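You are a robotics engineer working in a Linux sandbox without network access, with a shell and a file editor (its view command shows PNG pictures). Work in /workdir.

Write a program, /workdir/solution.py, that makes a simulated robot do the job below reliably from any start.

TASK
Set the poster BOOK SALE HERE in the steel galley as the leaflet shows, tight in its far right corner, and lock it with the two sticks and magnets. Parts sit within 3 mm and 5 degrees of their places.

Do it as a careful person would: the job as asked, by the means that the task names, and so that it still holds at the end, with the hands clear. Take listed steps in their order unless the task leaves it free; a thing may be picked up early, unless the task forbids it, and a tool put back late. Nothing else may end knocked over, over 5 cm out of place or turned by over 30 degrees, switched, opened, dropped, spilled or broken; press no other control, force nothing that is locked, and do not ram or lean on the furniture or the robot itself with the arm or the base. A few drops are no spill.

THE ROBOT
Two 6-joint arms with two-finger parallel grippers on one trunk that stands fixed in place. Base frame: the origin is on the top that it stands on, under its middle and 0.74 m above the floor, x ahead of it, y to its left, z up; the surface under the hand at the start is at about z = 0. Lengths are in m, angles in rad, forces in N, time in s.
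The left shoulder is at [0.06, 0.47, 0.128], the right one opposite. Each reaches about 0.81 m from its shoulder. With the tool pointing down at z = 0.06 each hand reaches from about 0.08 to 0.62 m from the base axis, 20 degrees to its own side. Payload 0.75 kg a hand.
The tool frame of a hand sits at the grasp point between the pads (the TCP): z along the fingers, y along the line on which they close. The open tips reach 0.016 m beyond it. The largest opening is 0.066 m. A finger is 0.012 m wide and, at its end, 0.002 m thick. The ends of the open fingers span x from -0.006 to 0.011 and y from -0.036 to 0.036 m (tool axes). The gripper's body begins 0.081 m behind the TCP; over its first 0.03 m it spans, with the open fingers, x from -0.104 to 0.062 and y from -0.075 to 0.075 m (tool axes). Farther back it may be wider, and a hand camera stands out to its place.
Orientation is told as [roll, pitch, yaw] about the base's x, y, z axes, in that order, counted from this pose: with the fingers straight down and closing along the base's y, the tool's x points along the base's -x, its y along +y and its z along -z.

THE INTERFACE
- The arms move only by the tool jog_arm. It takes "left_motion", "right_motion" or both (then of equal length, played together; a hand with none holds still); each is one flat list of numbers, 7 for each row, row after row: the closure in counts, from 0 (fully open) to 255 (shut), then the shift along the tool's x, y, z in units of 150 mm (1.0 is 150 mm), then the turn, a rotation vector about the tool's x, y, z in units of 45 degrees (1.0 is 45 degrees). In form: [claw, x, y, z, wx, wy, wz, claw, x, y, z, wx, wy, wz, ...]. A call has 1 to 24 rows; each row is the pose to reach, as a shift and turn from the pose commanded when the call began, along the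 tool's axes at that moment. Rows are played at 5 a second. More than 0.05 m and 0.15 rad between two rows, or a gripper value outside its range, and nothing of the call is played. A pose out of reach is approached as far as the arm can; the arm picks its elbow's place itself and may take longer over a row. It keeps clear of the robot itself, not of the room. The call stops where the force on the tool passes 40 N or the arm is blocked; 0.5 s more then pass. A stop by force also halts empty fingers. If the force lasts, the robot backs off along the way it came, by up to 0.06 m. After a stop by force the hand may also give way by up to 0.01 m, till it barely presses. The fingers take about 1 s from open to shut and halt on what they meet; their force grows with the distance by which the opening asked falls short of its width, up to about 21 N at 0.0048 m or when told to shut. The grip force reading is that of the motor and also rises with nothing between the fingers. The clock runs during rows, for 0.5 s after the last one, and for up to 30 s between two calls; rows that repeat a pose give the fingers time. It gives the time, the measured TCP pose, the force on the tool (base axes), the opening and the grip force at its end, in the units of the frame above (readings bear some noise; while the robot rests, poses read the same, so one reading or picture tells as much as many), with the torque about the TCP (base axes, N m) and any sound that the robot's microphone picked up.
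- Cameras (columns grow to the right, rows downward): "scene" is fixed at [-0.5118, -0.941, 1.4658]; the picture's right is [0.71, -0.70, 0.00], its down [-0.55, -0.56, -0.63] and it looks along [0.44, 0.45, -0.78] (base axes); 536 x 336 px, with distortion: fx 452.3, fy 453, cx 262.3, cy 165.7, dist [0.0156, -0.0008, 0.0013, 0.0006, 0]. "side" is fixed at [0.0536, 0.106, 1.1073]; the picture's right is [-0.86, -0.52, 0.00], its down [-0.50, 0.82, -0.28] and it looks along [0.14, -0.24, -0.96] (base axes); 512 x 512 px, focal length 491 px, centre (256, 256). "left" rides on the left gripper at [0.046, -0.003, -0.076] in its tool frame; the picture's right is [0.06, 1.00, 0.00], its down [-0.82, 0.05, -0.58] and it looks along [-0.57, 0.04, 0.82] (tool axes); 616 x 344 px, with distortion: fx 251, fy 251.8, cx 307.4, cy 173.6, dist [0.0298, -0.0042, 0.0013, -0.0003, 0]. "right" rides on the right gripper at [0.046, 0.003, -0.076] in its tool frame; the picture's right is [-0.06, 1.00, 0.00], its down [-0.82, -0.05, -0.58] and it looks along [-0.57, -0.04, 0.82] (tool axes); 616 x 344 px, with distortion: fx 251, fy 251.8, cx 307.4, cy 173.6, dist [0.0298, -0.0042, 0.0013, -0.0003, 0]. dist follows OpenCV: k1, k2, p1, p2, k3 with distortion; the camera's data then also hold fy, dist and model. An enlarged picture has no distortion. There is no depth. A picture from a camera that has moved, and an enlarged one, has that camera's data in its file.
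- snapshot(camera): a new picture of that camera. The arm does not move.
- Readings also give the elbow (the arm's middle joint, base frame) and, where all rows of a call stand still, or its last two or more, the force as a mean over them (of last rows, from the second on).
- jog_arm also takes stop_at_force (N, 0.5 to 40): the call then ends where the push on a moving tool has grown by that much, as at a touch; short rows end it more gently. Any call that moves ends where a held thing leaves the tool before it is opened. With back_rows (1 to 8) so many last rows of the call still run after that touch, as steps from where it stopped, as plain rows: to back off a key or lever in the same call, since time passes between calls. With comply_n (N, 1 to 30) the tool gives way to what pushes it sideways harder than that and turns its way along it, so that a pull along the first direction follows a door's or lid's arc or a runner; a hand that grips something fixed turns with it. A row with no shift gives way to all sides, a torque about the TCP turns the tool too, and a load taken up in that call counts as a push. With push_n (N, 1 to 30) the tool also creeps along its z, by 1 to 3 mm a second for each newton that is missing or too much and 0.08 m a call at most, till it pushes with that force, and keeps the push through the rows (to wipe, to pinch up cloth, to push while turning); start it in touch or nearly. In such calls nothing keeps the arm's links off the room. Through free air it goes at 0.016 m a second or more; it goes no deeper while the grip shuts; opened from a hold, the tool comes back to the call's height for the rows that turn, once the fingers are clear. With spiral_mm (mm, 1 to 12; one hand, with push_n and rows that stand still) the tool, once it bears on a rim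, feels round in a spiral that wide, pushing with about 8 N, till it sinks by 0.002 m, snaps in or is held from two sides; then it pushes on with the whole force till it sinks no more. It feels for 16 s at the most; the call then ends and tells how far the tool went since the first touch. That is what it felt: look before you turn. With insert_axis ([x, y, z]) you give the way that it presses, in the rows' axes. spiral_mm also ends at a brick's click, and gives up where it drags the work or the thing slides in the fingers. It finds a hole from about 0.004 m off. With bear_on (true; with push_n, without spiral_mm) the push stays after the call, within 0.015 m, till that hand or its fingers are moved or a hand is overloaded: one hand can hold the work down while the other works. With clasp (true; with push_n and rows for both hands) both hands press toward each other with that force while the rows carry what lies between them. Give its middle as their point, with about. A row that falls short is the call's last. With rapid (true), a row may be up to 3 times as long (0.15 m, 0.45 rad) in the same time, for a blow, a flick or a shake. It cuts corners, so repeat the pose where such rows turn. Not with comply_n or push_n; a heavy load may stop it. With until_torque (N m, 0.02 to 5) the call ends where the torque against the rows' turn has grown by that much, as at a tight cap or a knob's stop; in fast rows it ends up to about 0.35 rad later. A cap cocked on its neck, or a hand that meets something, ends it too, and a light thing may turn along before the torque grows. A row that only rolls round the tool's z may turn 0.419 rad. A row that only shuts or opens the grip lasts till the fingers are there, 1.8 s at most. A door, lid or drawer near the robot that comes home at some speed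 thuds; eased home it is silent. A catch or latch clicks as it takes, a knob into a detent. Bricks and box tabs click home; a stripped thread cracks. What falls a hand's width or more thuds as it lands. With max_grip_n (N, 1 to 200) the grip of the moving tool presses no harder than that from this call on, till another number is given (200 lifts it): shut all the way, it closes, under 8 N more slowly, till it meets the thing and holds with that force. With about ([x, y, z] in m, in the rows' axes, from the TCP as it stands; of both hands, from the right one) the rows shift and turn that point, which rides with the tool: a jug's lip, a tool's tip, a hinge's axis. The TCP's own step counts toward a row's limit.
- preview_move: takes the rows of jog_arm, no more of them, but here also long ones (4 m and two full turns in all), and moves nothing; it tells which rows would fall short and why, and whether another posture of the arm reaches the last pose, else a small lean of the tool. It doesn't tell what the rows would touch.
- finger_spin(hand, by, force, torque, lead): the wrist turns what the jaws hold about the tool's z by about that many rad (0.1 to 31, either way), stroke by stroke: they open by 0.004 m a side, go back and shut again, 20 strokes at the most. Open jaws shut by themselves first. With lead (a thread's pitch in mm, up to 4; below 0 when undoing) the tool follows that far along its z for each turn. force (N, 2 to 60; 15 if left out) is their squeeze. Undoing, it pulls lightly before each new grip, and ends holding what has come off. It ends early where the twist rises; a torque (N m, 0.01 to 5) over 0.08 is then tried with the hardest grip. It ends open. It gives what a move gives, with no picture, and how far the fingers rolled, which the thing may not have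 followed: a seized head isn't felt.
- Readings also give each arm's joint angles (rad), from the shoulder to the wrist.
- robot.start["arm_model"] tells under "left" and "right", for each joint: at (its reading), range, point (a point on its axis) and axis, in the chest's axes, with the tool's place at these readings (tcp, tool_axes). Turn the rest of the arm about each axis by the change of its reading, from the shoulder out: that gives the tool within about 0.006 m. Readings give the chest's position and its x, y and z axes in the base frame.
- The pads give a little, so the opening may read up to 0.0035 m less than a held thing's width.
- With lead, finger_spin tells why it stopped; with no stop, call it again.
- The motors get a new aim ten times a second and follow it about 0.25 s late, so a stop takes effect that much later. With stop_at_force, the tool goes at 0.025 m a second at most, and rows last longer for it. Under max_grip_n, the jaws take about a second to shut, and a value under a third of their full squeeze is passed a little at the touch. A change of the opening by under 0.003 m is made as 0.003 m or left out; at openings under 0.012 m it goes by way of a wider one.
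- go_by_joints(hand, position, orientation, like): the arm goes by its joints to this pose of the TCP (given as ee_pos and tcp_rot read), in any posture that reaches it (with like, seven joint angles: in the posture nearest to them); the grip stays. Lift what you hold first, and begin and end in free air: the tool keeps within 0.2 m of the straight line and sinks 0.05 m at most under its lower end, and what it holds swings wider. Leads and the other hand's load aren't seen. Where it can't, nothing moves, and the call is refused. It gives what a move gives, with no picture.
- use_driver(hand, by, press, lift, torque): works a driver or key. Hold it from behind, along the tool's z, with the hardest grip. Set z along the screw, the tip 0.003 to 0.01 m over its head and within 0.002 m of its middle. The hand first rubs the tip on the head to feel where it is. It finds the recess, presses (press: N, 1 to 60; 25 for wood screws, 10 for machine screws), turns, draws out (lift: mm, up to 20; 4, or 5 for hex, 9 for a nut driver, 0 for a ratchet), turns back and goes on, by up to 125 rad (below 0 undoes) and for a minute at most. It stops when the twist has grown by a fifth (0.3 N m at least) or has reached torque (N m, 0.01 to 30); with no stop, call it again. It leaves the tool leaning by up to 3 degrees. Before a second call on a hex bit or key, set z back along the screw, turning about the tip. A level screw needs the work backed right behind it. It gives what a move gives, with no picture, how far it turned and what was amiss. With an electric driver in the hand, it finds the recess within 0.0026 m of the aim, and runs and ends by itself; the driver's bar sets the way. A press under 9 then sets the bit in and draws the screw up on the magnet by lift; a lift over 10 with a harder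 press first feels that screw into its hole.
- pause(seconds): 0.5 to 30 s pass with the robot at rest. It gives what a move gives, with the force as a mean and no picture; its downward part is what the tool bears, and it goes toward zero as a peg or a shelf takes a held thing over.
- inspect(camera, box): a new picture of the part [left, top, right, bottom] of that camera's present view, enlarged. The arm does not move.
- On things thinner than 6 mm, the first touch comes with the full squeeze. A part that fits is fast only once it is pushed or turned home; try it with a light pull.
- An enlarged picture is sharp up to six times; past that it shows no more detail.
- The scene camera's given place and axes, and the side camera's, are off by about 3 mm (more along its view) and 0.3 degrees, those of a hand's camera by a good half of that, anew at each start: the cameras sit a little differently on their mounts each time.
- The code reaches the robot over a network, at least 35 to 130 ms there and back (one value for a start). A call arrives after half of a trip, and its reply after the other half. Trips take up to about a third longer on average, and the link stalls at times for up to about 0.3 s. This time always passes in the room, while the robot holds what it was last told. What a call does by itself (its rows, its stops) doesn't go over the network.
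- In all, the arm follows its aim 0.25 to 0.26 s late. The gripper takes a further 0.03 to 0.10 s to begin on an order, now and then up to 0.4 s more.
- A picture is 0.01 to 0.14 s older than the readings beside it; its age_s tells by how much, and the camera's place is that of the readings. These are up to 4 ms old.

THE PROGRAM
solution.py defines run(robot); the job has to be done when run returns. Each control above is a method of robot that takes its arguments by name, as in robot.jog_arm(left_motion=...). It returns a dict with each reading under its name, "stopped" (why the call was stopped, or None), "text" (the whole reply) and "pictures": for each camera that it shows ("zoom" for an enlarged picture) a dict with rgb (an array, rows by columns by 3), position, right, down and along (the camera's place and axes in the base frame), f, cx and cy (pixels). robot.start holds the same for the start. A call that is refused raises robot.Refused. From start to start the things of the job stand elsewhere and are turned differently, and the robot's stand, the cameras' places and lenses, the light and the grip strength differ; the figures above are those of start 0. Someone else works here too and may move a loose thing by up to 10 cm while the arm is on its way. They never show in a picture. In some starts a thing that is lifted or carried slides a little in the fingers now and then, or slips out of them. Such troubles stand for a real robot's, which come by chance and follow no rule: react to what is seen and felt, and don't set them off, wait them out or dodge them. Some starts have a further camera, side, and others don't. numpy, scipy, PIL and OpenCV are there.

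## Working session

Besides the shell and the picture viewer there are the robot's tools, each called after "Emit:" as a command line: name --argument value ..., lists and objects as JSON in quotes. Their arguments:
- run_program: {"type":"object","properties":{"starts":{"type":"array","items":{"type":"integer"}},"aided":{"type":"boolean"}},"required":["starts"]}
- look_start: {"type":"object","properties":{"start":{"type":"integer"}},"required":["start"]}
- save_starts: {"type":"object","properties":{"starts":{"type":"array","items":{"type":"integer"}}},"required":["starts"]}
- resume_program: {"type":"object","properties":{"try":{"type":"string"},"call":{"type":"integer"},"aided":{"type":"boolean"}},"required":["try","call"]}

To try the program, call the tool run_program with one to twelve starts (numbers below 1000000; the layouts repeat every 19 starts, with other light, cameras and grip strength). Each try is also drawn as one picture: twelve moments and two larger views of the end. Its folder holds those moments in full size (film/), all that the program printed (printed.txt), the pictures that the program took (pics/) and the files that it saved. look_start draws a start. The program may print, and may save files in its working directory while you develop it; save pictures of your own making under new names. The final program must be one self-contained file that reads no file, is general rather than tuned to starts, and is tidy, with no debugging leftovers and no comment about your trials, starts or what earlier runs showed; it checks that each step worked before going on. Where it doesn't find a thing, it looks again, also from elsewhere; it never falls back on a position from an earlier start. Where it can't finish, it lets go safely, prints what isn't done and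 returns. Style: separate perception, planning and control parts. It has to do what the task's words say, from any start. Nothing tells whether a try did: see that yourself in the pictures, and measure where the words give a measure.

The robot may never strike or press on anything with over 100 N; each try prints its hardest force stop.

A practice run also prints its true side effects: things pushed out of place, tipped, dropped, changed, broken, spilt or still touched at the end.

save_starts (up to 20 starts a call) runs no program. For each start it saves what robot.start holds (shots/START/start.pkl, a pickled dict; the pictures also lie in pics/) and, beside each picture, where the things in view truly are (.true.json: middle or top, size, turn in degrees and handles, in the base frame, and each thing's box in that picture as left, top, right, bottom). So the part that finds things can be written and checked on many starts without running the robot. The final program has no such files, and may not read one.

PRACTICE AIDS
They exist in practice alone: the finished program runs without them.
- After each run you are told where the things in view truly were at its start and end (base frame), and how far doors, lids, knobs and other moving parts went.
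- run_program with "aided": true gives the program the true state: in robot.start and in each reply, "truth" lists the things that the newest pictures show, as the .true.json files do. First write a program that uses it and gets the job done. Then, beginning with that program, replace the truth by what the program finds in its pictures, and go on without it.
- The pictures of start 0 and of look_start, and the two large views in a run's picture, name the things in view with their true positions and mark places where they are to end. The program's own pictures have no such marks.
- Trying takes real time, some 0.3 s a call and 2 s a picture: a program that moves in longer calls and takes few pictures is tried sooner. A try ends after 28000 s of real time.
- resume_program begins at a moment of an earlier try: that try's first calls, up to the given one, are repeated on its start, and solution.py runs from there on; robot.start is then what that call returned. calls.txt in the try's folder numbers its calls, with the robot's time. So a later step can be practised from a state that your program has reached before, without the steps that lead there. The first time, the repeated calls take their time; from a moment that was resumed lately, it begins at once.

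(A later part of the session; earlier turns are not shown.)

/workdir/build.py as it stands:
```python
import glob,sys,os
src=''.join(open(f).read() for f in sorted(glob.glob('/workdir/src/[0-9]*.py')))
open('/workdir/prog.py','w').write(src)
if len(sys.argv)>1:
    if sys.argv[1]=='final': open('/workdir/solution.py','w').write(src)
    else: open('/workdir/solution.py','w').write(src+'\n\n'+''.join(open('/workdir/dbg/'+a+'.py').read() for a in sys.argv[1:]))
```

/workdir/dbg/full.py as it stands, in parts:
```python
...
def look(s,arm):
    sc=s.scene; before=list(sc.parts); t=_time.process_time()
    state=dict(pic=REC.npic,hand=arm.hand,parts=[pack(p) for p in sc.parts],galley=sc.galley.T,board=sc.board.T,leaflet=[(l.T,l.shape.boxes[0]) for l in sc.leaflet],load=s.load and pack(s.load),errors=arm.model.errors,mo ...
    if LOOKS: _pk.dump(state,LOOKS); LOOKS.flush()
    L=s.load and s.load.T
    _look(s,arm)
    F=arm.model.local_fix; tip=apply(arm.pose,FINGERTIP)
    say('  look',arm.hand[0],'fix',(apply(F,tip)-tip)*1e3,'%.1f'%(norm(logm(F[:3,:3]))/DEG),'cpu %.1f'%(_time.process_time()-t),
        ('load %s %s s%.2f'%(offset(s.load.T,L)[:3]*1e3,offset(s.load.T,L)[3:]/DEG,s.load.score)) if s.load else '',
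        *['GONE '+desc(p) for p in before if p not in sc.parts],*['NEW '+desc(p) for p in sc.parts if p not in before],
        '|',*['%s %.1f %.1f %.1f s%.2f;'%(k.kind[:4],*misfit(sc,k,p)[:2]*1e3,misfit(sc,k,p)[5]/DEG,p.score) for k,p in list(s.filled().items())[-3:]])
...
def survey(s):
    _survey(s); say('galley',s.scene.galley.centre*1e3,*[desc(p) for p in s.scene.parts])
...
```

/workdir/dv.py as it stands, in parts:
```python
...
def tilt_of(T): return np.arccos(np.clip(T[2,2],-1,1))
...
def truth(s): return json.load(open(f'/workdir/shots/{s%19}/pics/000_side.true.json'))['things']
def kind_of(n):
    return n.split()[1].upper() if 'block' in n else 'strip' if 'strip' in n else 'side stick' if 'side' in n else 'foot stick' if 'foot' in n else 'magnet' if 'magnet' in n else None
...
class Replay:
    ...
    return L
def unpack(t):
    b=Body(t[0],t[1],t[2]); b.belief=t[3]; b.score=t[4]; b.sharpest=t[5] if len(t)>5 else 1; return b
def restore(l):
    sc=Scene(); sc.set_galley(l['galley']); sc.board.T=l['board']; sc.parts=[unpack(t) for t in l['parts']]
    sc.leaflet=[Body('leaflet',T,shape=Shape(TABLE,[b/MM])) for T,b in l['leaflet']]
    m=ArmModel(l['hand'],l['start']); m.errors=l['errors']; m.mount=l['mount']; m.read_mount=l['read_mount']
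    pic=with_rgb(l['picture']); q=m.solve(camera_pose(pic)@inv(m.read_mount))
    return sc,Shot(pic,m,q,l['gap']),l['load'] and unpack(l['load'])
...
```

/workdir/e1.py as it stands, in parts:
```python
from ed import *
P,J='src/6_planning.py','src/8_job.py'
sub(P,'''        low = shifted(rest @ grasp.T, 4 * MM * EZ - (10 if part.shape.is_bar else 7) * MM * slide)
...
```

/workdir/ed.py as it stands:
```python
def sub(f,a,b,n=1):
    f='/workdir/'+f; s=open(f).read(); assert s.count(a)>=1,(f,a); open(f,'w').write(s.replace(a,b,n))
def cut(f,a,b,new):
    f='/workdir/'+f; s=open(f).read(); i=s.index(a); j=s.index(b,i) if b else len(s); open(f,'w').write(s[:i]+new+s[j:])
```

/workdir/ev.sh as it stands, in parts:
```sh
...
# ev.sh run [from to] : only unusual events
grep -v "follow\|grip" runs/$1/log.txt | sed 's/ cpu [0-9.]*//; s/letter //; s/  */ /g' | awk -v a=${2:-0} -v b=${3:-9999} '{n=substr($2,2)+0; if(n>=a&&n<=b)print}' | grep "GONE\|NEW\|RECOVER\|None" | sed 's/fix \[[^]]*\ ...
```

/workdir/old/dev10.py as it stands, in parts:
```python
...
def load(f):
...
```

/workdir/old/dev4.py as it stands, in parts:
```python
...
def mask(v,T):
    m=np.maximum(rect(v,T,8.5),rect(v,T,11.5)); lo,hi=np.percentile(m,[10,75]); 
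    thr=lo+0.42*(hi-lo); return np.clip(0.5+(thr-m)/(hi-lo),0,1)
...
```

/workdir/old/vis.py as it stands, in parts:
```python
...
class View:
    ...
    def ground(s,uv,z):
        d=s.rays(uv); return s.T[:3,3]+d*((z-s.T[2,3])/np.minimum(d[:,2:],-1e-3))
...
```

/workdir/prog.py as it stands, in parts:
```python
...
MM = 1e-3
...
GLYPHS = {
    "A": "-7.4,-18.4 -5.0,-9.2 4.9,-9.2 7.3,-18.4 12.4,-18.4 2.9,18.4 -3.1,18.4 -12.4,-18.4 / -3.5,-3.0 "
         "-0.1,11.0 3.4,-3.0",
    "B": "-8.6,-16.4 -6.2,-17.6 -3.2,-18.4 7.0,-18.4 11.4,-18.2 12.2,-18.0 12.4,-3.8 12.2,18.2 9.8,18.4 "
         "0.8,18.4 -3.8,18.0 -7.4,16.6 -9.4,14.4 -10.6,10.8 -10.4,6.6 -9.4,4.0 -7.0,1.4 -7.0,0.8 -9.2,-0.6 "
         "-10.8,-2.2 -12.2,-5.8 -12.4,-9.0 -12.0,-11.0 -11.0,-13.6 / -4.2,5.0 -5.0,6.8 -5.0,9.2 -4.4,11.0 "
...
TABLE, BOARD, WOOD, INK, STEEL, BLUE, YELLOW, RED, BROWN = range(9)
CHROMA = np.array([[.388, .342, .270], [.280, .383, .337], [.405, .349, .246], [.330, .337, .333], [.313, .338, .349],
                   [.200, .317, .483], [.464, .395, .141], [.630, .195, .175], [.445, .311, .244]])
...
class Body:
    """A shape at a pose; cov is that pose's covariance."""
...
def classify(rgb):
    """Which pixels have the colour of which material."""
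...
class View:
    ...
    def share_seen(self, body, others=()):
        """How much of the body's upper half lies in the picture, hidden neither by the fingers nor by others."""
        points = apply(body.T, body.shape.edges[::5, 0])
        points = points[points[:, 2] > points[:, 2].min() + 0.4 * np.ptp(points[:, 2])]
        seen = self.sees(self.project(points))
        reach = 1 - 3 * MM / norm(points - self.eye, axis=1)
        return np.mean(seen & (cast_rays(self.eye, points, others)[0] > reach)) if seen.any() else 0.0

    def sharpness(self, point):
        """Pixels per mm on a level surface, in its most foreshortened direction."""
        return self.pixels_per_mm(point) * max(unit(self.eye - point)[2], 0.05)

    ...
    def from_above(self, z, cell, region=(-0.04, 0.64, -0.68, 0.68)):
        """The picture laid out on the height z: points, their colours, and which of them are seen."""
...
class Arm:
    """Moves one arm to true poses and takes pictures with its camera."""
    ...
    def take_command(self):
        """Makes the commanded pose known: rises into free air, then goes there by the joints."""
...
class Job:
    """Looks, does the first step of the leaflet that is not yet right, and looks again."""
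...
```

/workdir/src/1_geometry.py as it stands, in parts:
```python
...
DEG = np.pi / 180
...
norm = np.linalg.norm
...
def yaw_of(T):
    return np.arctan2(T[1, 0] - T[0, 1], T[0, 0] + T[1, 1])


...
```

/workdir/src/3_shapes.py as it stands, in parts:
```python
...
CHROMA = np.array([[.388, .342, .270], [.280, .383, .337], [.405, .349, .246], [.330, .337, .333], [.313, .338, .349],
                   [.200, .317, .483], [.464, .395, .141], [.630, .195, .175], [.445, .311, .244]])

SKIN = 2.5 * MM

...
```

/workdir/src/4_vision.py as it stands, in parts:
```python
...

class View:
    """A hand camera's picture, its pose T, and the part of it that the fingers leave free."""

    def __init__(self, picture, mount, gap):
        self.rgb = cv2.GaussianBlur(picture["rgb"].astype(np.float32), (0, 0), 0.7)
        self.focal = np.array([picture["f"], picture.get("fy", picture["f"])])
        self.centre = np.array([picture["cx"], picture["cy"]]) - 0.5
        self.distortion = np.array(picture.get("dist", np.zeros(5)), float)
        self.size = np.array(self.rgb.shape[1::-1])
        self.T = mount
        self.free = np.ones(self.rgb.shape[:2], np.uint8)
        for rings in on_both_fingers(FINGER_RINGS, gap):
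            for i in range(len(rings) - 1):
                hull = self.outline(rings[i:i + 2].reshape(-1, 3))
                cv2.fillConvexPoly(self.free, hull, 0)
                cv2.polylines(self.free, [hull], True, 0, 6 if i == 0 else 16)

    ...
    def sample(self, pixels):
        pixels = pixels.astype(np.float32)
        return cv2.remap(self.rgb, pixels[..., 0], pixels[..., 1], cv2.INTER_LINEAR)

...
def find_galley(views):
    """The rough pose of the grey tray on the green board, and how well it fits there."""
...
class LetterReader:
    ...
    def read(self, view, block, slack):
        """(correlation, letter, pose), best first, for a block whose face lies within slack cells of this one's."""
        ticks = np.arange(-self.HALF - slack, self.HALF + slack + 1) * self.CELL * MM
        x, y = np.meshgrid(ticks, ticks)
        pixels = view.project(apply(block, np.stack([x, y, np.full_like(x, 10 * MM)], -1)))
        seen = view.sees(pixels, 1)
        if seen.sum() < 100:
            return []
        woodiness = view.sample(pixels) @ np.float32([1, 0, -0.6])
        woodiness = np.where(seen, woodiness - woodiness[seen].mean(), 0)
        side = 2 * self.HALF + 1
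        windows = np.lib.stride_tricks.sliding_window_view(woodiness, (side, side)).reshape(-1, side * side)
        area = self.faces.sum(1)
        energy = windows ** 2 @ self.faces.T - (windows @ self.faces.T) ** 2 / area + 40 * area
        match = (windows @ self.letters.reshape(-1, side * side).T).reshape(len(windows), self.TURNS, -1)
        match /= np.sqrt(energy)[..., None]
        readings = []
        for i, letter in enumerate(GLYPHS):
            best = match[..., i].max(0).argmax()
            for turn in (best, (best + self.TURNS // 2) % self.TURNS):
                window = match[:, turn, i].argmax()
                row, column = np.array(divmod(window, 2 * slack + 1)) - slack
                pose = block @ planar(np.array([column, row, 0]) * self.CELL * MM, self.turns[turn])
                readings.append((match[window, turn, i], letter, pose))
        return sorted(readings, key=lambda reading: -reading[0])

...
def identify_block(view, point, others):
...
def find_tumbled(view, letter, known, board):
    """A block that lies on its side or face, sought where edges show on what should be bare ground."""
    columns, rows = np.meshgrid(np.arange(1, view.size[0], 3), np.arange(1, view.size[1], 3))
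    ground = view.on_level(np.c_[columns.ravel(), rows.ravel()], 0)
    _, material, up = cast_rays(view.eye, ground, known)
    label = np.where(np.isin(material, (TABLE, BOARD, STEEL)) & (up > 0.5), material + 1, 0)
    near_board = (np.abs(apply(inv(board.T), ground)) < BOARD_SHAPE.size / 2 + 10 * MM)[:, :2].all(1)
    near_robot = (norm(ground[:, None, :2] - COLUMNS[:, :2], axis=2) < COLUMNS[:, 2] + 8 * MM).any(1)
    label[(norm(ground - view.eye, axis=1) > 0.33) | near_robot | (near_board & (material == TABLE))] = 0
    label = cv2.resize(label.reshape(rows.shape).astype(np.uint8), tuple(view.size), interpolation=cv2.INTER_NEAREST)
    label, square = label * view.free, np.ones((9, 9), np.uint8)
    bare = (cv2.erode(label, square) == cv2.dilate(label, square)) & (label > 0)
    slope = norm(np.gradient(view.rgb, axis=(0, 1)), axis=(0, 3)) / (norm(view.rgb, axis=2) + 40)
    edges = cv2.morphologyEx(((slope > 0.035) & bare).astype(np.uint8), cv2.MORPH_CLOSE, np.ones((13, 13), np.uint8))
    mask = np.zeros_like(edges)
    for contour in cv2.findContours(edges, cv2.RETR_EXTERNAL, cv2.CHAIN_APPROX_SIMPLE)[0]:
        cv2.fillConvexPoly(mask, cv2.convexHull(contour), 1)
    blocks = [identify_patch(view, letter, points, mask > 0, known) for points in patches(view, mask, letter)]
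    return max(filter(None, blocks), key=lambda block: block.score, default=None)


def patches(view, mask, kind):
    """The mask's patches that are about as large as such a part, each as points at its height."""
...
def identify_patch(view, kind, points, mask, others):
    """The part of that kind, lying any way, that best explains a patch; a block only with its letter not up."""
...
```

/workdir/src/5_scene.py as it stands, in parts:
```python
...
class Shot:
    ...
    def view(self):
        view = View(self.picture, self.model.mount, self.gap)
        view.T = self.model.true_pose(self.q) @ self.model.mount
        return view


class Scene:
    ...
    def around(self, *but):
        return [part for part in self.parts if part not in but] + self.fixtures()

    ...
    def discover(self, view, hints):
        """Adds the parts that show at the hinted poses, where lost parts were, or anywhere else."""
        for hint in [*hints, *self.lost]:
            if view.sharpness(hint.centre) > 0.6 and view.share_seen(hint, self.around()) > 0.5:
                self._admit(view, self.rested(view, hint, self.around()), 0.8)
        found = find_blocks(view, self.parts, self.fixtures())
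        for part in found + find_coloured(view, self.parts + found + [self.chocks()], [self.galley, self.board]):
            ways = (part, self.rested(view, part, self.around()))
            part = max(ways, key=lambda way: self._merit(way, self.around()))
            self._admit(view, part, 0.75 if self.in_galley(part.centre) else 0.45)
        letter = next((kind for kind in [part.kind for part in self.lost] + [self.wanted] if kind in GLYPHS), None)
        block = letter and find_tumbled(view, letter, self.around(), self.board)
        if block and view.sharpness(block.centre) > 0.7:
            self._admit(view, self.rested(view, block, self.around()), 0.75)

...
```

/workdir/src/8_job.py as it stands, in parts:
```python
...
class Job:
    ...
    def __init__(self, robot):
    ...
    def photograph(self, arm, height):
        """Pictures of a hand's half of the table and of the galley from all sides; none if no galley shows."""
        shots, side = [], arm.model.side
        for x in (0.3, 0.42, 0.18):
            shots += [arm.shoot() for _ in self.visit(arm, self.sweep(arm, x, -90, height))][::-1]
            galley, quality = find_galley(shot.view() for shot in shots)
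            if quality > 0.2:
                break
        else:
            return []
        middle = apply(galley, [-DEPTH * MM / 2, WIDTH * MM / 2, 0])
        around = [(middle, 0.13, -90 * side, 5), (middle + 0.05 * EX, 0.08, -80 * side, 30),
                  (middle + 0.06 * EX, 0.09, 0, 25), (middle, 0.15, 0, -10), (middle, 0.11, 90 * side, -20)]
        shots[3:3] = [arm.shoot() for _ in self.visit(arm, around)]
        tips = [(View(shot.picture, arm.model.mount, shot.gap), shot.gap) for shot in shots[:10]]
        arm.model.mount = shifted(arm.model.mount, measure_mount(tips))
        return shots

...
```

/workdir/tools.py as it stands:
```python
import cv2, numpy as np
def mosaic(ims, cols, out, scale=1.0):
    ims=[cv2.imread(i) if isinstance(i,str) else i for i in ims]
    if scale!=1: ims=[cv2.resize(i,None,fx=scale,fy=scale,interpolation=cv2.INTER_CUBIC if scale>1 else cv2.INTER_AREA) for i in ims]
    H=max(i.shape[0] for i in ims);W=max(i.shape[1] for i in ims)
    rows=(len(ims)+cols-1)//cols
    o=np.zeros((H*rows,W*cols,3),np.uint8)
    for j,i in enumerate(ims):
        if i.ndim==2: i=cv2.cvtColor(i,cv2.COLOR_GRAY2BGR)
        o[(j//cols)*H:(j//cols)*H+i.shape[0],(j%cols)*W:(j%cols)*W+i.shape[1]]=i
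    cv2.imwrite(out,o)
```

View /workdir/tmp/a.png

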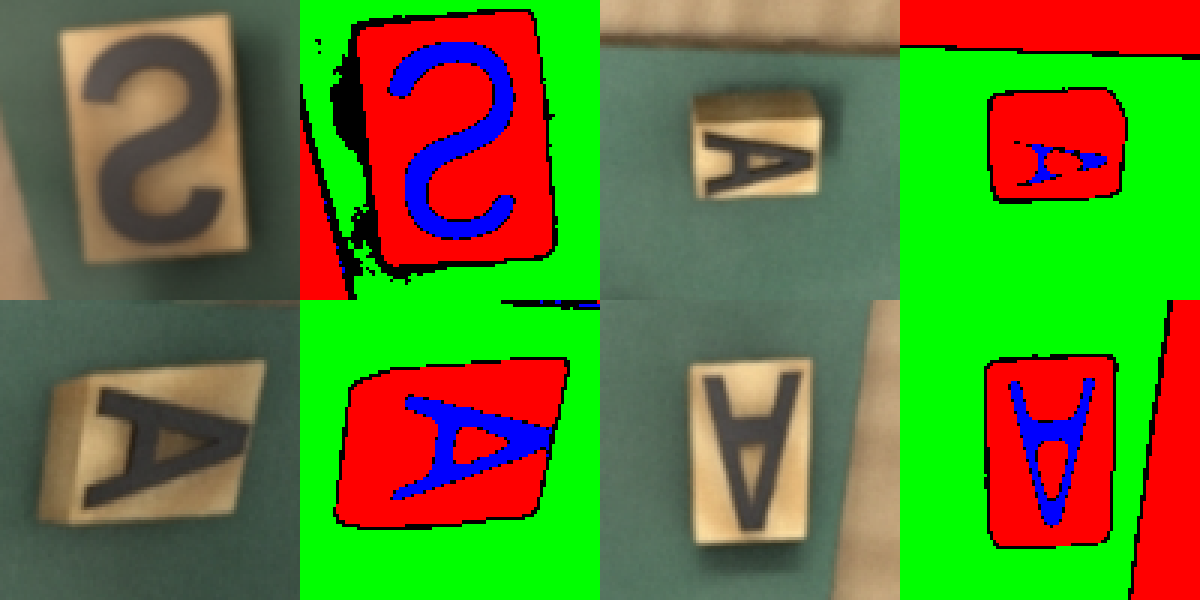

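```bash
cd /workdir; grep -n "mount" src/1_geometry.py; sed -n '/^class ArmModel/,/def chain/p' src/1_geometry.py; cat > e2.py <<'E'
from ed import *
V,S,J='src/4_vision.py','src/5_scene.py','src/8_job.py'
sub(V,'''class View:
''','''def colour_gains(pictures):
    """The gains of red, green and blue that give the green board its own colour in a camera's pictures."""
    rgb = np.vstack([cv2.resize(picture["rgb"].astype(np.float32), None, fx=0.25, fy=0.25,
                                interpolation=cv2.INTER_AREA).reshape(-1, 3) for picture in pictures]) + 3
    shares = rgb / rgb.sum(1, keepdims=True)
    green = (norm(shares - CHROMA[BOARD], axis=1) < 0.08) & (shares[:, 1] > 0.365) & (rgb[:, 1] > 50)
    return CHROMA[BOARD] / np.median(shares[green], 0) if green.mean() > 0.02 else np.ones(3)


class View:
''')
sub(V,'''    def __init__(self, picture, mount, gap):
        self.rgb = cv2.GaussianBlur(picture["rgb"].astype(np.float32), (0, 0), 0.7)
''','''    def __init__(self, picture, model, gap):
        self.rgb = cv2.GaussianBlur(picture["rgb"] * np.float32(model.gains), (0, 0), 0.7)
''')
sub(V,"        self.T = mount\n","        self.T = model.mount\n")
sub(S,"View(self.picture, self.model.mount, self.gap)","View(self.picture, self.model, self.gap)")
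sub(J,"View(shot.picture, arm.model.mount, shot.gap)","View(shot.picture, arm.model, shot.gap)")
sub(J,'''            galley, quality = find_galley(shot.view() for shot in shots)
''','''            arm.model.gains = colour_gains(shot.picture for shot in shots)
            galley, quality = find_galley(shot.view() for shot in shots)
''')
E
python e2.py
```

```text
132:        self.read_mount = self.mount = None  # the camera in the tool frame: as given, as measured
class ArmModel:
    """An arm's kinematics, with what has been learnt of how its true pose differs from its readings."""

    JOINTS = [0, 1, 3, 4, 5, 6]

    def __init__(self, hand, start):
        model = start["arm_model"][hand]
        chest = frame(orthonormal(np.transpose(start["chest axes"])), start["chest position"])
        self.hand = hand
        self.side = 1 if hand == "left" else -1
        self.zero = np.array(model["at"])[self.JOINTS]
        self.limits = np.array(model["range"])[self.JOINTS]
        self.points = apply(chest, np.array(model["point"])[self.JOINTS])
        self.axes = unit(np.array(model["axis"])[self.JOINTS]) @ chest[:3, :3].T
        self.tool = chest @ frame(orthonormal(np.transpose(model["tool_axes"])), model["tcp"])
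        self.wrist = apply(inv(self.tool), self.points[4])
        self.shoulder = self.points[1]
        self.errors = np.zeros(12)  # of each joint's reading: offsets, then gains
        self.local_fix = np.eye(4)  # what the latest picture added to that
        self.read_mount = self.mount = None  # the camera in the tool frame: as given, as measured

    def chain(self, q):
```

```bash
cd /workdir; cat > e3.py <<'E'
from ed import *
sub('src/1_geometry.py','''as given, as measured
''','''as given, as measured
        self.gains = np.ones(3)  # these take the colour cast out of that camera's pictures
''')
sub('dv.py',"m.read_mount=l['read_mount']","m.read_mount=l['read_mount']; m.gains=gains_of(l)")
sub('dv.py',"def unpack(t)","""_G={}
def gains_of(l):
    if 'gains' in l: return l['gains']
    key=(os.path.dirname(l['picture']['file']),l['hand'])
    if key not in _G: _G[key]=colour_gains([{'rgb':cv2.imread(f)[:,:,::-1]} for f in sorted(glob.glob(key[0]+'/*_%s.png'%key[1]))[1:10]])
    return _G[key]
def unpack(t)""")
sub('dbg/full.py',"gap=arm.gap)","gap=arm.gap,gains=arm.model.gains)")
E
python e3.py; cat > t20.py <<'E'
# t20.py runs : survey replay, only what is missing or extra
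from dv import *
for d in sys.argv[1:]:
    s=int(d.split('start')[1]); rb=Replay(d,strict=False); job=Job(rb); t=time.time()
    shots=[]; o=Arm.shoot
    def shoot(self): shots.append(o(self)); return shots[-1]
    Arm.shoot=shoot
    for a in job.arms: a.take_command()
    try: job.survey()
    except End: print(d,'END'); Arm.shoot=o; continue
    Arm.shoot=o; sc=job.scene; used=[]; out=[]
    for th in truth(s):
        k=kind_of(th['name'])
        if not k: continue
        c=[p for p in sc.parts if p.kind==k and norm(p.centre-th['centre'])<0.03]
        if not c: out.append('MISS %s %s'%(k,np.round(th['centre'],2))); continue
        p=min(c,key=lambda p:norm(p.centre-th['centre'])); used.append(p); per=360 if k in GLYPHS and k!='O' else 180
        dy=(yaw_of(p.T)/DEG-th['yaw']+per/2)%per-per/2
        if abs(dy)>8 or abs(tilt_of(p.T)/DEG-th['tilt'])>12: out.append('OFF %s dy%.0f t%.0f/%.0f'%(k,dy,tilt_of(p.T)/DEG,th['tilt']))
    print(d[5:],*[a.model.gains for a in job.arms],'t%.0f'%(time.time()-t),'extra',*[p.kind[:3]+('!' if p.is_tumbled else '') for p in sc.parts if p not in used],*out,flush=True)
    pickle.dump((shots,sc.galley.T,sc.board.T,[(p.kind,p.T) for p in sc.parts]),open(f'tmp/shots{s}.pkl','wb'))
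E
(python t20.py runs/015_* > tmp/o1.txt 2>&1 &) ; sleep 3; python t20.py runs/014_* > tmp/o2.txt 2>&1; sleep 20; cat tmp/o1.txt tmp/o2.txt
```

```text
015_start38 [1.04 1.01 0.96] [0.98 1.01 1.  ] t20 extra mag P F mag
015_start40 [1.03 1.01 0.97] [1.04 1.   0.97] t17 extra F mag P mag!
015_start41 [0.96 1.01 1.03] [0.98 0.99 1.03] t22 extra mag F mag P OFF O dy3 t2/27 OFF strip dy-18 t129/0 OFF side stick dy0 t90/0
015_start42 [0.96 0.99 1.04] [0.89 1.   1.1 ] t14 extra mag F mag P
015_start43 [0.99 0.99 1.02] [1.02 1.   0.98] t18 extra F mag mag P
015_start44 [0.98 1.01 1.01] [0.98 1.   1.02] t17 extra P mag F mag
015_start45 [1.01 1.01 0.98] [1.04 1.01 0.96] t15 extra F mag P mag
015_start46 [0.96 1.01 1.02] [0.96 1.02 1.01] t16 extra F mag mag P
015_start47 [1.06 1.01 0.95] [0.99 1.01 1.  ] t16 extra mag F F mag P OFF S dy179 t0/0 MISS E [ 0.17 -0.3   0.01]
015_start48 [0.92 1.01 1.08] [0.95 1.   1.04] t14 extra mag F mag P MISS O [ 0.32 -0.29  0.02]
015_start50 [1.   1.01 1.  ] [1.01 1.   0.99] t17 extra L F mag mag P MISS E [0.17 0.02 0.01]
015_start52 [1.03 1.01 0.97] [1.01 1.01 0.99] t16 extra P F mag mag
014_start1 [0.98 1.01 1.  ] [1.02 1.01 0.97] t14 extra mag F mag! P
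014_start11 [1.01 1.   0.99] [0.96 1.   1.03] t17 extra F mag mag P
014_start13 [1. 1. 1.] [1.05 0.99 0.97] t30 extra P F mag mag L MISS E [ 0.14 -0.07  0.01]
014_start15 [0.98 1.01 1.01] [1.01 1.   0.99] t17 extra F mag mag P
014_start16 [1.06 1.   0.96] [1.09 1.   0.94] t19 extra F mag P mag
014_start17 [0.97 1.02 1.  ] [0.99 1.01 0.99] t17 extra mag F mag P
014_start18 [1.   1.01 0.98] [1.01 1.   0.99] t15 extra P mag F mag
014_start19 [1.04 1.01 0.96] [1.01 1.02 0.98] t20 extra P mag F mag OFF H dy-179 t2/0
014_start21 [0.96 1.02 1.01] [0.94 1.01 1.04] t18 extra F mag P mag!
014_start23 [0.97 1.01 1.02] [0.91 1.01 1.08] t14 extra mag F mag P
014_start33 [1.01 1.01 0.98] [1.03 1.01 0.96] t14 extra mag F mag P OFF E dy-2 t0/29
014_start9 [0.95 1.   1.05] [0.98 1.   1.02] t16 extra mag F mag P
```

```bash
cd /workdir; cat > t21.py <<'E'
from dv import *
def old(view):
    points, rgb, seen = view.from_above(27 * MM, 2 * MM)
    colours = classify(rgb)
    ink, wood = ((colours[material] & seen).astype(np.uint8) for material in (INK, WOOD))
    ink &= 1 - cv2.morphologyEx(ink, cv2.MORPH_OPEN, np.ones((9, 9), np.uint8))
    return points,seen,ink,wood
def new(view,k):
    points, rgb, seen = view.from_above(27 * MM, 2 * MM)
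    colours = classify(rgb)
    w=rgb@np.float32([1,0,-0.6])
    filled=cv2.morphologyEx(w,cv2.MORPH_CLOSE,np.ones((5,5),np.uint8))
    ink=((colours[INK]|((w<k*filled)&colours[WOOD]))&seen).astype(np.uint8)
    wood=(colours[WOOD]&seen).astype(np.uint8)&(1-ink)
    ink &= 1 - cv2.morphologyEx(ink, cv2.MORPH_OPEN, np.ones((9, 9), np.uint8))
    return points,seen,ink,wood
def blocky(points,seen,ink,wood):
    disc = cv2.getStructuringElement(cv2.MORPH_ELLIPSE, (19, 19)).astype(np.float32)
    ink, wood = (cv2.filter2D(mask.astype(np.float32), -1, disc / disc.sum()) for mask in (ink, wood))
    b = np.minimum(ink, 1.5 * wood) + 0.3 * np.minimum(ink + wood, 1) * (ink > 0.1)
    b = cv2.GaussianBlur(b, (0, 0), 2)
    pk=(b == cv2.dilate(b, np.ones((11, 11)))) & (b > 0.2) & seen
    return points[pk],b[pk]
res={}
for s in (38,41,47,48,50,13,16,42):
    shots,g,b,parts=pickle.load(open(f'tmp/shots{s}.pkl','rb'))
    B=[Body(k,T) for k,T in parts if k in GLYPHS]
    for sh in shots:
        v=sh.view()
        for name,f in (('old',old),('.55',lambda v:new(v,.55)),('.7',lambda v:new(v,.7))):
            P,val=blocky(*f(v)); r=res.setdefault(name,dict(t=[],f=[],n=0)); r['n']+=1
            isb=np.zeros(len(P),bool)
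            for x in B:
                d=norm((P-x.centre)[:,:2],axis=1); isb|=d<0.03
                if v.share_seen(x)>0.95 and v.sharpness(x.centre)>0.5: r['t'].append(val[d<0.012].max(initial=0))
            r['f']+=list(val[~isb])
for k,r in res.items():
    t,f=np.array(r['t']),np.array(r['f']); print(k,len(t),*['th %.2f rec %.2f fp %.1f |'%(th,(t>th).mean(),(f>th).sum()/r['n']) for th in (.25,.33,.4,.45,.5)])
E
python t21.py
```

```text
old 363 th 0.25 rec 0.96 fp 2.8 | th 0.33 rec 0.95 fp 2.4 | th 0.40 rec 0.88 fp 1.9 | th 0.45 rec 0.78 fp 1.7 | th 0.50 rec 0.64 fp 1.3 |
.55 363 th 0.25 rec 0.99 fp 2.9 | th 0.33 rec 0.99 fp 2.4 | th 0.40 rec 0.94 fp 2.0 | th 0.45 rec 0.86 fp 1.7 | th 0.50 rec 0.71 fp 1.3 |
.7 363 th 0.25 rec 1.00 fp 2.9 | th 0.33 rec 1.00 fp 2.5 | th 0.40 rec 0.99 fp 2.1 | th 0.45 rec 0.95 fp 1.9 | th 0.50 rec 0.87 fp 1.5 |
```

```bash
cd /workdir; cat > e4.py <<'E'
from ed import *
V='src/4_vision.py'
sub(V,'''    colours = classify(rgb)
    ink, wood = ((colours[material] & seen).astype(np.uint8) for material in (INK, WOOD))
''','''    colours, woodiness = classify(rgb), rgb @ WOODINESS
    dark = woodiness < 0.7 * cv2.morphologyEx(woodiness, cv2.MORPH_CLOSE, np.ones((5, 5), np.uint8))
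    ink, wood = ((mask & seen).astype(np.uint8)
                 for mask in (colours[INK] | (colours[WOOD] & dark), colours[WOOD] & ~dark))
''')
sub(V,"view.sample(pixels) @ np.float32([1, 0, -0.6])","view.sample(pixels) @ WOODINESS")
sub('src/3_shapes.py','''[.445, .311, .244]])
''','''[.445, .311, .244]])
WOODINESS = np.float32([1, 0, -0.6])  # weights of red, green and blue that tell wood from ink
''')
sub(V,'''    """A block that lies on its side or face, sought where edges show on what should be bare ground."""''',
'''    """Blocks, sought where edges show on what should be bare ground; one that shows no letter is taken for this."""''')
sub(V,'''    blocks = [identify_patch(view, letter, points, mask > 0, known) for points in patches(view, mask, letter)]
    return max(filter(None, blocks), key=lambda block: block.score, default=None)
''','''    blocks = [identify_block(view, points.mean(0), known) or identify_patch(view, letter, points, mask > 0, known)
              for points in patches(view, mask, letter)]
    return [block for block in blocks if block and view.sharpness(block.centre) > 0.7]
''')
sub('src/5_scene.py','''        block = letter and find_tumbled(view, letter, self.around(), self.board)
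        if block and view.sharpness(block.centre) > 0.7:
            self._admit''','''        for block in find_tumbled(view, letter, self.around(), self.board) if letter else ():
            self._admit''')
E
python e4.py; cat > act.py <<'E'
# actions after the first magnet
import sys,re
for d in sys.argv[1:]:
    L=open(d+'/log.txt').read().split('\n'); plan=''; on=False; out=[]
    for l in L:
        if ' plan ' in l: plan=l; on|='plan the foot magnet' in l
        if on and ' F gap' in l: out.append(re.sub(r'.* plan (the |letter )?','',plan.split(' cost')[0]).replace(' magnet FETCH','M').replace(' right','').replace(' left',''))
    print(d[5:],out)
E
python act.py runs/014_* runs/015_*; (python t20.py runs/015_* > tmp/o1.txt 2>&1 &) ; sleep 3; python t20.py runs/014_* > tmp/o2.txt 2>&1; sleep 20; cat tmp/o1.txt tmp/o2.txt | sed 's/\[[^]]*\] \[[^]]*\]//'
```

```text
014_start1 ['footM', 'side magnet RELAY', 'side magnet RELAY', 'side magnet RELAY', 'side magnet RELAY', 'sideM']
014_start11 ['footM', 'sideM']
014_start13 ['footM', 'sideM']
014_start15 ['footM', 'footM', 'sideM']
014_start16 ['footM', 'sideM']
014_start17 ['footM', 'footM', 'sideM']
014_start18 ['footM', 'footM', 'sideM']
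014_start19 ['footM', 'sideM']
014_start21 ['footM', 'side magnet RELAY', 'sideM', 'sideM']
014_start23 ['footM', 'sideM']
014_start33 ['footM', 'footM', 'sideM', 'foot stick PUSH', 'sideM']
014_start9 ['footM', 'footM', 'foot stick PUSH', 'side stick PUSH', 'footM', 'footM', '2 (E) of HERE PUSH', 'side stick PUSH', 'footM', 'foot stick PUSH', 'sideM', 'sideM']
015_start38 ['footM', 'footM', '1 (H) of HERE PUSH', 'foot stick PUSH', 'sideM', 'footM', 'foot stick PUSH', 'side stick FETCH']
015_start40 ['footM', 'side magnet RELAY', 'sideM']
015_start41 ['footM', 'sideM', 'sideM']
015_start42 ['footM', 'sideM']
015_start43 ['footM', 'side magnet RELAY', 'sideM']
015_start44 ['footM', 'footM', 'sideM', 'sideM', 'sideM']
015_start45 ['footM', 'side magnet RELAY', 'sideM']
015_start46 ['footM', 'side magnet RELAY', 'sideM']
015_start47 ['footM', 'footM', 'sideM', 'foot stick PUSH']
015_start48 []
015_start50 ['footM', 'side magnet RELAY', 'sideM']
015_start52 ['footM', 'footM', 'footM', 'sideM', 'side stick PUSH']
015_start38  t19 extra P mag F mag OFF H dy-179 t2/0
015_start40  t18 extra F P mag mag!
015_start41  t23 extra P mag F mag OFF O dy3 t2/27 OFF side stick dy0 t90/0
015_start42  t15 extra P mag F mag
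015_start43  t20 extra F P mag mag
015_start44  t18 extra P mag F mag
015_start45  t16 extra F P mag mag
015_start46  t17 extra F F mag mag
015_start47  t17 extra P mag F mag OFF S dy179 t0/0
015_start48  t15 extra P mag F mag
015_start50  t20 extra F L P mag mag MISS E [0.17 0.02 0.01]
015_start52  t16 extra P F mag mag
014_start1  t15 extra P mag F mag!
014_start11  t18 extra F F mag mag
014_start13  t32 extra P F mag mag
014_start15  t26 extra P F mag mag
014_start16  t19 extra P F mag mag
014_start17  t17 extra P mag F mag
014_start18  t16 extra P mag F mag
014_start19  t23 extra P mag F mag OFF H dy-179 t2/0
014_start21  t20 extra F F mag mag!
014_start23  t16 extra P mag F mag
014_start33  t16 extra P mag F mag
014_start9  t16 extra P mag F mag
```

```bash
cd /workdir; for r in 38 47 52; do echo == $r; n=$(grep -n "plan the side magnet" runs/015_start$r/log.txt | head -1 | cut -d: -f1); tail -n +$n runs/015_start$r/log.txt | grep -v "follow\|grip" | sed 's/ cpu [0-9.]*//; s/ t[0-9]*\]/]/; s/letter //; s/  */ /g' | grep -v "LOOK" | cut -c1-190 | tail -n +4; done | sed 's/ s[01]\.[0-9]*//g'
```

```text
== 38
[634 p157] look l fix [1.6 3.1 0.2] 0.3 load [ 0.3 0.3 -1.8] [ 0.2 -0.2 -0. ] | foot -0.0 -0.1 0.2; side -0.4 0.3 0.1; magn -0.8 1.3 0.3;
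[643 p158] look l fix [ 1. 3.1 -0.5] 0.2 | side -0.3 -0.2 -0.4; magn -0.8 1.4 0.3; magn 0.9 -0.1 0.3;
[647 p159] look r fix [-0.1 0.5 -0.6] 0.4 | side -0.3 -0.2 -0.4; magn -1.0 1.9 0.2; magn 0.9 -0.1 0.3;
[649 p160] look r fix [ 0.6 1.4 -1.3] 0.3 | side -0.3 -0.2 -0.4; magn -1.1 2.0 0.3; magn 0.9 -0.1 0.3;
[651 p161] look r fix [ 0.7 1.3 -1. ] 0.2 | side -0.3 -0.2 -0.4; magn -1.2 2.1 0.2; magn 0.9 -0.1 0.3;
[653 p162] look r fix [ 0.2 0.4 -0.8] 0.3 | side -0.3 -0.2 -0.4; magn -1.5 3.0 0.2; magn 0.9 -0.1 0.3;
[655 p163] look r fix [ 0.7 0.5 -0.3] 0.5 | side 0.1 -0.4 -0.1; magn -1.5 3.0 0.2; magn 1.4 0.2 -0.1;
[657 p164] look r fix [-0.1 0.3 -1.6] 0.3 | side 0.1 -0.4 -0.1; magn -0.1 3.5 0.1; magn 1.4 0.2 -0.1;
[660 p165] look r fix [-0.4 0.9 -2.2] 0.4 | side 0.1 -0.4 -0.1; magn 0.1 3.4 0.0; magn 1.4 0.2 -0.1;
[662 p166] look r fix [ 1.8 2.1 -1.4] 0.4 | side 0.0 -0.4 -0.1; magn 0.1 3.3 0.1; magn 1.4 0.2 -0.1;
[662 p166] plan the foot magnet FETCH right cost 2.9 magnet(262 -122 27 y90 t0 b0.0) w 8 gap 16 lean -0
[664 p167] look r fix [ 1.5 1.9 -1.3] 0.3 | side 0.0 -0.4 -0.1; magn 0.1 3.5 -0.0; magn 1.4 0.2 -0.1;
[664 p167] plan the foot magnet FETCH right cost 2.1 magnet(262 -122 27 y90 t0 b0.0) w 8 gap 16 lean -0
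[670 p168] look r fix [ 1.6 1.9 -1.4] 0.3 load [-2. 0. -1.] [ 0.7 0.4 -0.6] | foot 0.5 -0.5 -0.1; side 0.0 -0.4 -0.1; magn 1.4 0.2 -0.1;
[677 p169] look r fix [ 2.2 2.3 -1.5] 0.7 | side 0.0 -0.4 -0.1; magn 0.0 0.3 0.4; magn 1.4 0.2 -0.1;
[679 p170] look r fix [ 2.2 2.9 -0.8] 0.5 | side -0.5 -0.0 -0.3; magn -0.2 0.8 0.3; magn 1.3 0.2 -0.1;
[681 p171] look r fix [ 2.5 2.9 -1.1] 0.7 | side -1.0 0.4 -0.7; magn -0.3 0.5 0.2; magn 1.3 0.4 -0.1;
[684 p172] look l fix [ 3.2 3.6 -0.5] 0.8 | side -1.3 0.7 -1.0; magn -0.4 0.5 0.2; magn 1.2 0.5 -0.0;
[684 p172] plan the foot stick PUSH left cost 4.9 [-0. -1. 0.] gap 0 lean 26 ['foot stick']
[687 p173] look l fix [1.5 3.2 0.5] 0.4 | side -1.7 1.0 -1.0; magn -0.4 0.3 0.2; magn 1.1 0.7 -0.0;
[687 p173] plan the foot stick PUSH left cost 5.0 [-0. -1. 0.] gap 0 lean 26 ['foot stick']
[693 p174] look l fix [1.2 3.2 0.5] 0.4 | side -1.2 1.5 -0.8; magn -0.8 -1.6 0.3; magn 0.7 0.9 -0.0;
[696 p175] look r fix [ 1.7 1.4 -0.5] 0.7 | side -0.4 1.2 -0.9; magn -0.8 -1.6 0.3; magn -0.8 2.5 -0.3;
[696 p175] plan the foot magnet FETCH right cost 2.8 magnet(261 -127 27 y90 t0 b0.0) w 8 gap 16 lean -0
[698 p176] look r fix [ 0.6 1.3 -1.9] 0.4 | side -0.4 1.2 -0.9; magn -0.2 -0.4 -0.0; magn -0.8 2.5 -0.3;
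[701 p177] look l fix [3. 4.1 0.3] 0.5 | side -0.6 1.5 -0.9; magn -0.2 -0.4 -0.0; magn -1.3 2.9 -0.2;
[703 p178] look l fix [3. 4. 0.3] 0.5 | side -0.7 1.7 -1.0; magn -0.2 -0.4 -0.0; magn -1.4 3.1 -0.1;
[706 p179] look r fix [ 1.5 1.5 -0.3] 0.7 | side -0.5 1.5 -1.0; magn -0.2 -0.4 -0.0; magn -1.4 3.2 -0.2;
[709 p180] look r fix [ 1. 3.3 -0.3] 0.6 | side -0.6 1.6 -1.0; magn -0.2 -0.4 -0.0; magn -1.3 3.2 -0.1;
[709 p180] plan the side stick FETCH right cost 2.9 magnet(364 -30 27 y180 t0 b0.0) w 8 gap 16 lean -7
[711 p181] look r fix [1.8 4.1 0.5] 0.5 | side -0.5 1.7 -1.1; magn -0.2 -0.4 -0.0; magn -1.5 3.2 -0.2;
[711 p181] plan the side stick FETCH right cost 2.3 magnet(364 -30 27 y180 t0 b0.0) w 8 gap 16 lean -7
[718 p182] look r fix [1.5 4.2 0.3] 0.5 load [-1.1 0.1 -2.5] [ 0.2 1.2 -0. ] | foot 0.2 -0.2 0.0; side -0.5 1.7 -1.1; magn -0.2 -0.4 -0.0;
[726 p183] look r fix [ 1.4 4.7 -0.3] 0.4 | side -0.4 0.2 -0.8; magn -0.2 -0.4 -0.0; magn -2.4 0.1 -0.8;
[729 p184] look r fix [ 0.8 2.5 -0.7] 0.5 | side -0.4 0.2 -0.8; magn 0.1 -0.3 0.0; magn -2.4 0.1 -0.8;
[732 p185] look l fix [3. 4.7 0.4] 0.6 | side -0.7 0.1 -0.3; magn 0.1 -0.3 0.0; magn -2.1 0.2 -0.5;
[732 p185] plan None None
[732 p185] RECOVER None
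== 47
[680 p146] look l fix [-0.2 0.1 -0.1] 0.2 load [ 1.5 0.1 -3.4] [-0.2 -0.3 -0. ] | foot -0.0 -0.1 -0.0; side 0.0 -0.3 0.4; magn -0.3 0.7 -0.2;
[688 p147] look l fix [ 0.2 0.3 -0.6] 0.3 | side -0.1 -0.3 -0.4; magn -0.3 0.7 -0.2; magn -1.3 0.2 0.2;
[691 p148] look l fix [-0.8 0. -0.4] 0.4 | side -0.3 -0.1 -0.4; magn -0.5 0.7 -0.1; magn -1.3 0.2 0.2;
[694 p149] look r fix [ 1.2 0.8 -1. ] 0.6 | side -0.3 -0.1 -0.4; magn -0.6 0.8 -0.2; magn -1.3 0.2 0.2;
[696 p150] look r fix [ 1.1 0.5 -1.1] 0.4 | side -0.3 -0.1 -0.4; magn -0.8 0.8 -0.1; magn -1.3 0.2 0.2;
[698 p151] look r fix [ 0.3 1.2 -0.4] 0.3 | side -0.5 -0.1 -0.2; magn -0.9 1.6 -0.0; magn -1.3 0.2 0.2;
[700 p152] look r fix [-0.6 0.5 0.3] 0.4 | side -0.5 0.0 -0.3; magn -0.6 1.6 -0.1; magn -0.7 0.6 -0.0;
[703 p153] look l fix [-0.6 0.4 -0.9] 0.6 | side -0.4 0.0 -0.3; magn -0.5 1.6 -0.0; magn -0.4 0.8 -0.1;
[703 p153] plan the foot stick PUSH left cost 2.7 [-0. -1. 0.] gap 0 lean 26 ['foot stick']
[706 p154] look l fix [-0. 1.3 -1.3] 0.2 | side -0.5 0.3 0.0; magn -0.5 1.4 0.1; magn 0.1 -0.0 -0.1;
[706 p154] plan the foot stick PUSH left cost 2.1 [-0. -1. 0.] gap 0 lean 26 ['foot stick']
[712 p155] look l fix [-0.3 1.1 -1.3] 0.1 | side -0.7 0.6 0.4; magn -0.7 -0.3 0.3; magn 0.3 -0.4 -0.2;
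[712 p155] plan None None
[712 p155] RECOVER 'a move fell short'
== 52
[587 p142] look l fix [0.6 0.2 0.8] 0.4 load [-0.4 0.3 1.6] [-0.1 -0.6 -0. ] | foot -0.2 0.1 0.1; side 0.1 0.6 -0.6; magn -0.4 0.3 -0.0;
[594 p143] look l fix [ 1.2 0.3 -0. ] 0.3 | side -3.6 -0.0 -0.2; magn -0.4 0.3 -0.1; magn -1.7 0.0 -0.4;
[598 p144] look r fix [ 0.2 1.7 -0. ] 0.4 | side -3.6 -0.0 -0.2; magn -0.6 0.5 0.0; magn -1.7 0.0 -0.4;
[600 p145] look r fix [1.2 2.3 0.8] 0.5 | side -4.4 -0.1 -0.1; magn -0.6 0.5 0.0; magn -1.5 0.2 -0.2;
[603 p146] look l fix [ 0.4 -0.5 0.9] 0.2 | side -4.6 -0.2 -0.1; magn -0.6 0.5 0.0; magn -1.4 0.2 -0.3;
[607 p147] look r fix [ 2.7 0.2 -0.4] 0.3 | side -4.6 -0.2 -0.1; magn -0.7 0.5 -0.0; magn -1.4 0.2 -0.2;
[607 p147] plan the side stick PUSH right cost 4.1 [ 1. -0. 0.] gap 0 lean 26 ['side stick']
[610 p148] look r fix [-0.9 -0.5 -2.6] 0.2 | side -4.7 -0.2 -0.1; magn -0.5 0.5 -0.0; magn -1.2 0.2 -0.1;
[610 p148] plan the side stick PUSH right cost 3.6 [ 1. -0. 0.] gap 0 lean 26 ['side stick']
[616 p149] look r fix [-1. -0. -2.5] 0.2 | side -0.2 -0.3 -0.1; magn -0.2 0.3 0.0; magn -0.4 0.3 -0.1;
[618 p150] look r fix [0.5 1.5 0.1] 0.4 | side -0.2 -0.3 -0.1; magn 0.2 0.5 0.1; magn -0.4 0.3 -0.1;
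[620 p151] look r fix [0.9 3.1 0.6] 0.3 | side -0.2 -0.3 -0.1; magn 0.4 0.5 -0.2; magn -0.4 0.3 -0.1;
[622 p152] look r fix [1.2 2.5 0.6] 0.3 | side -0.2 -0.3 -0.1; magn 0.1 0.6 -0.2; magn -0.4 0.3 -0.1;
[624 p153] look r fix [1.4 1.8 0.7] 0.4 | side 0.1 -0.5 0.1; magn 0.1 0.6 -0.2; magn -1.2 0.1 0.0;
[627 p154] look r fix [ 2.2 -2. -2.7] 0.4 | side 0.1 -0.5 0.1; magn 0.1 1.3 -0.2; magn -1.2 0.1 0.0;
[627 p154] plan None None
[627 p154] RECOVER None
```

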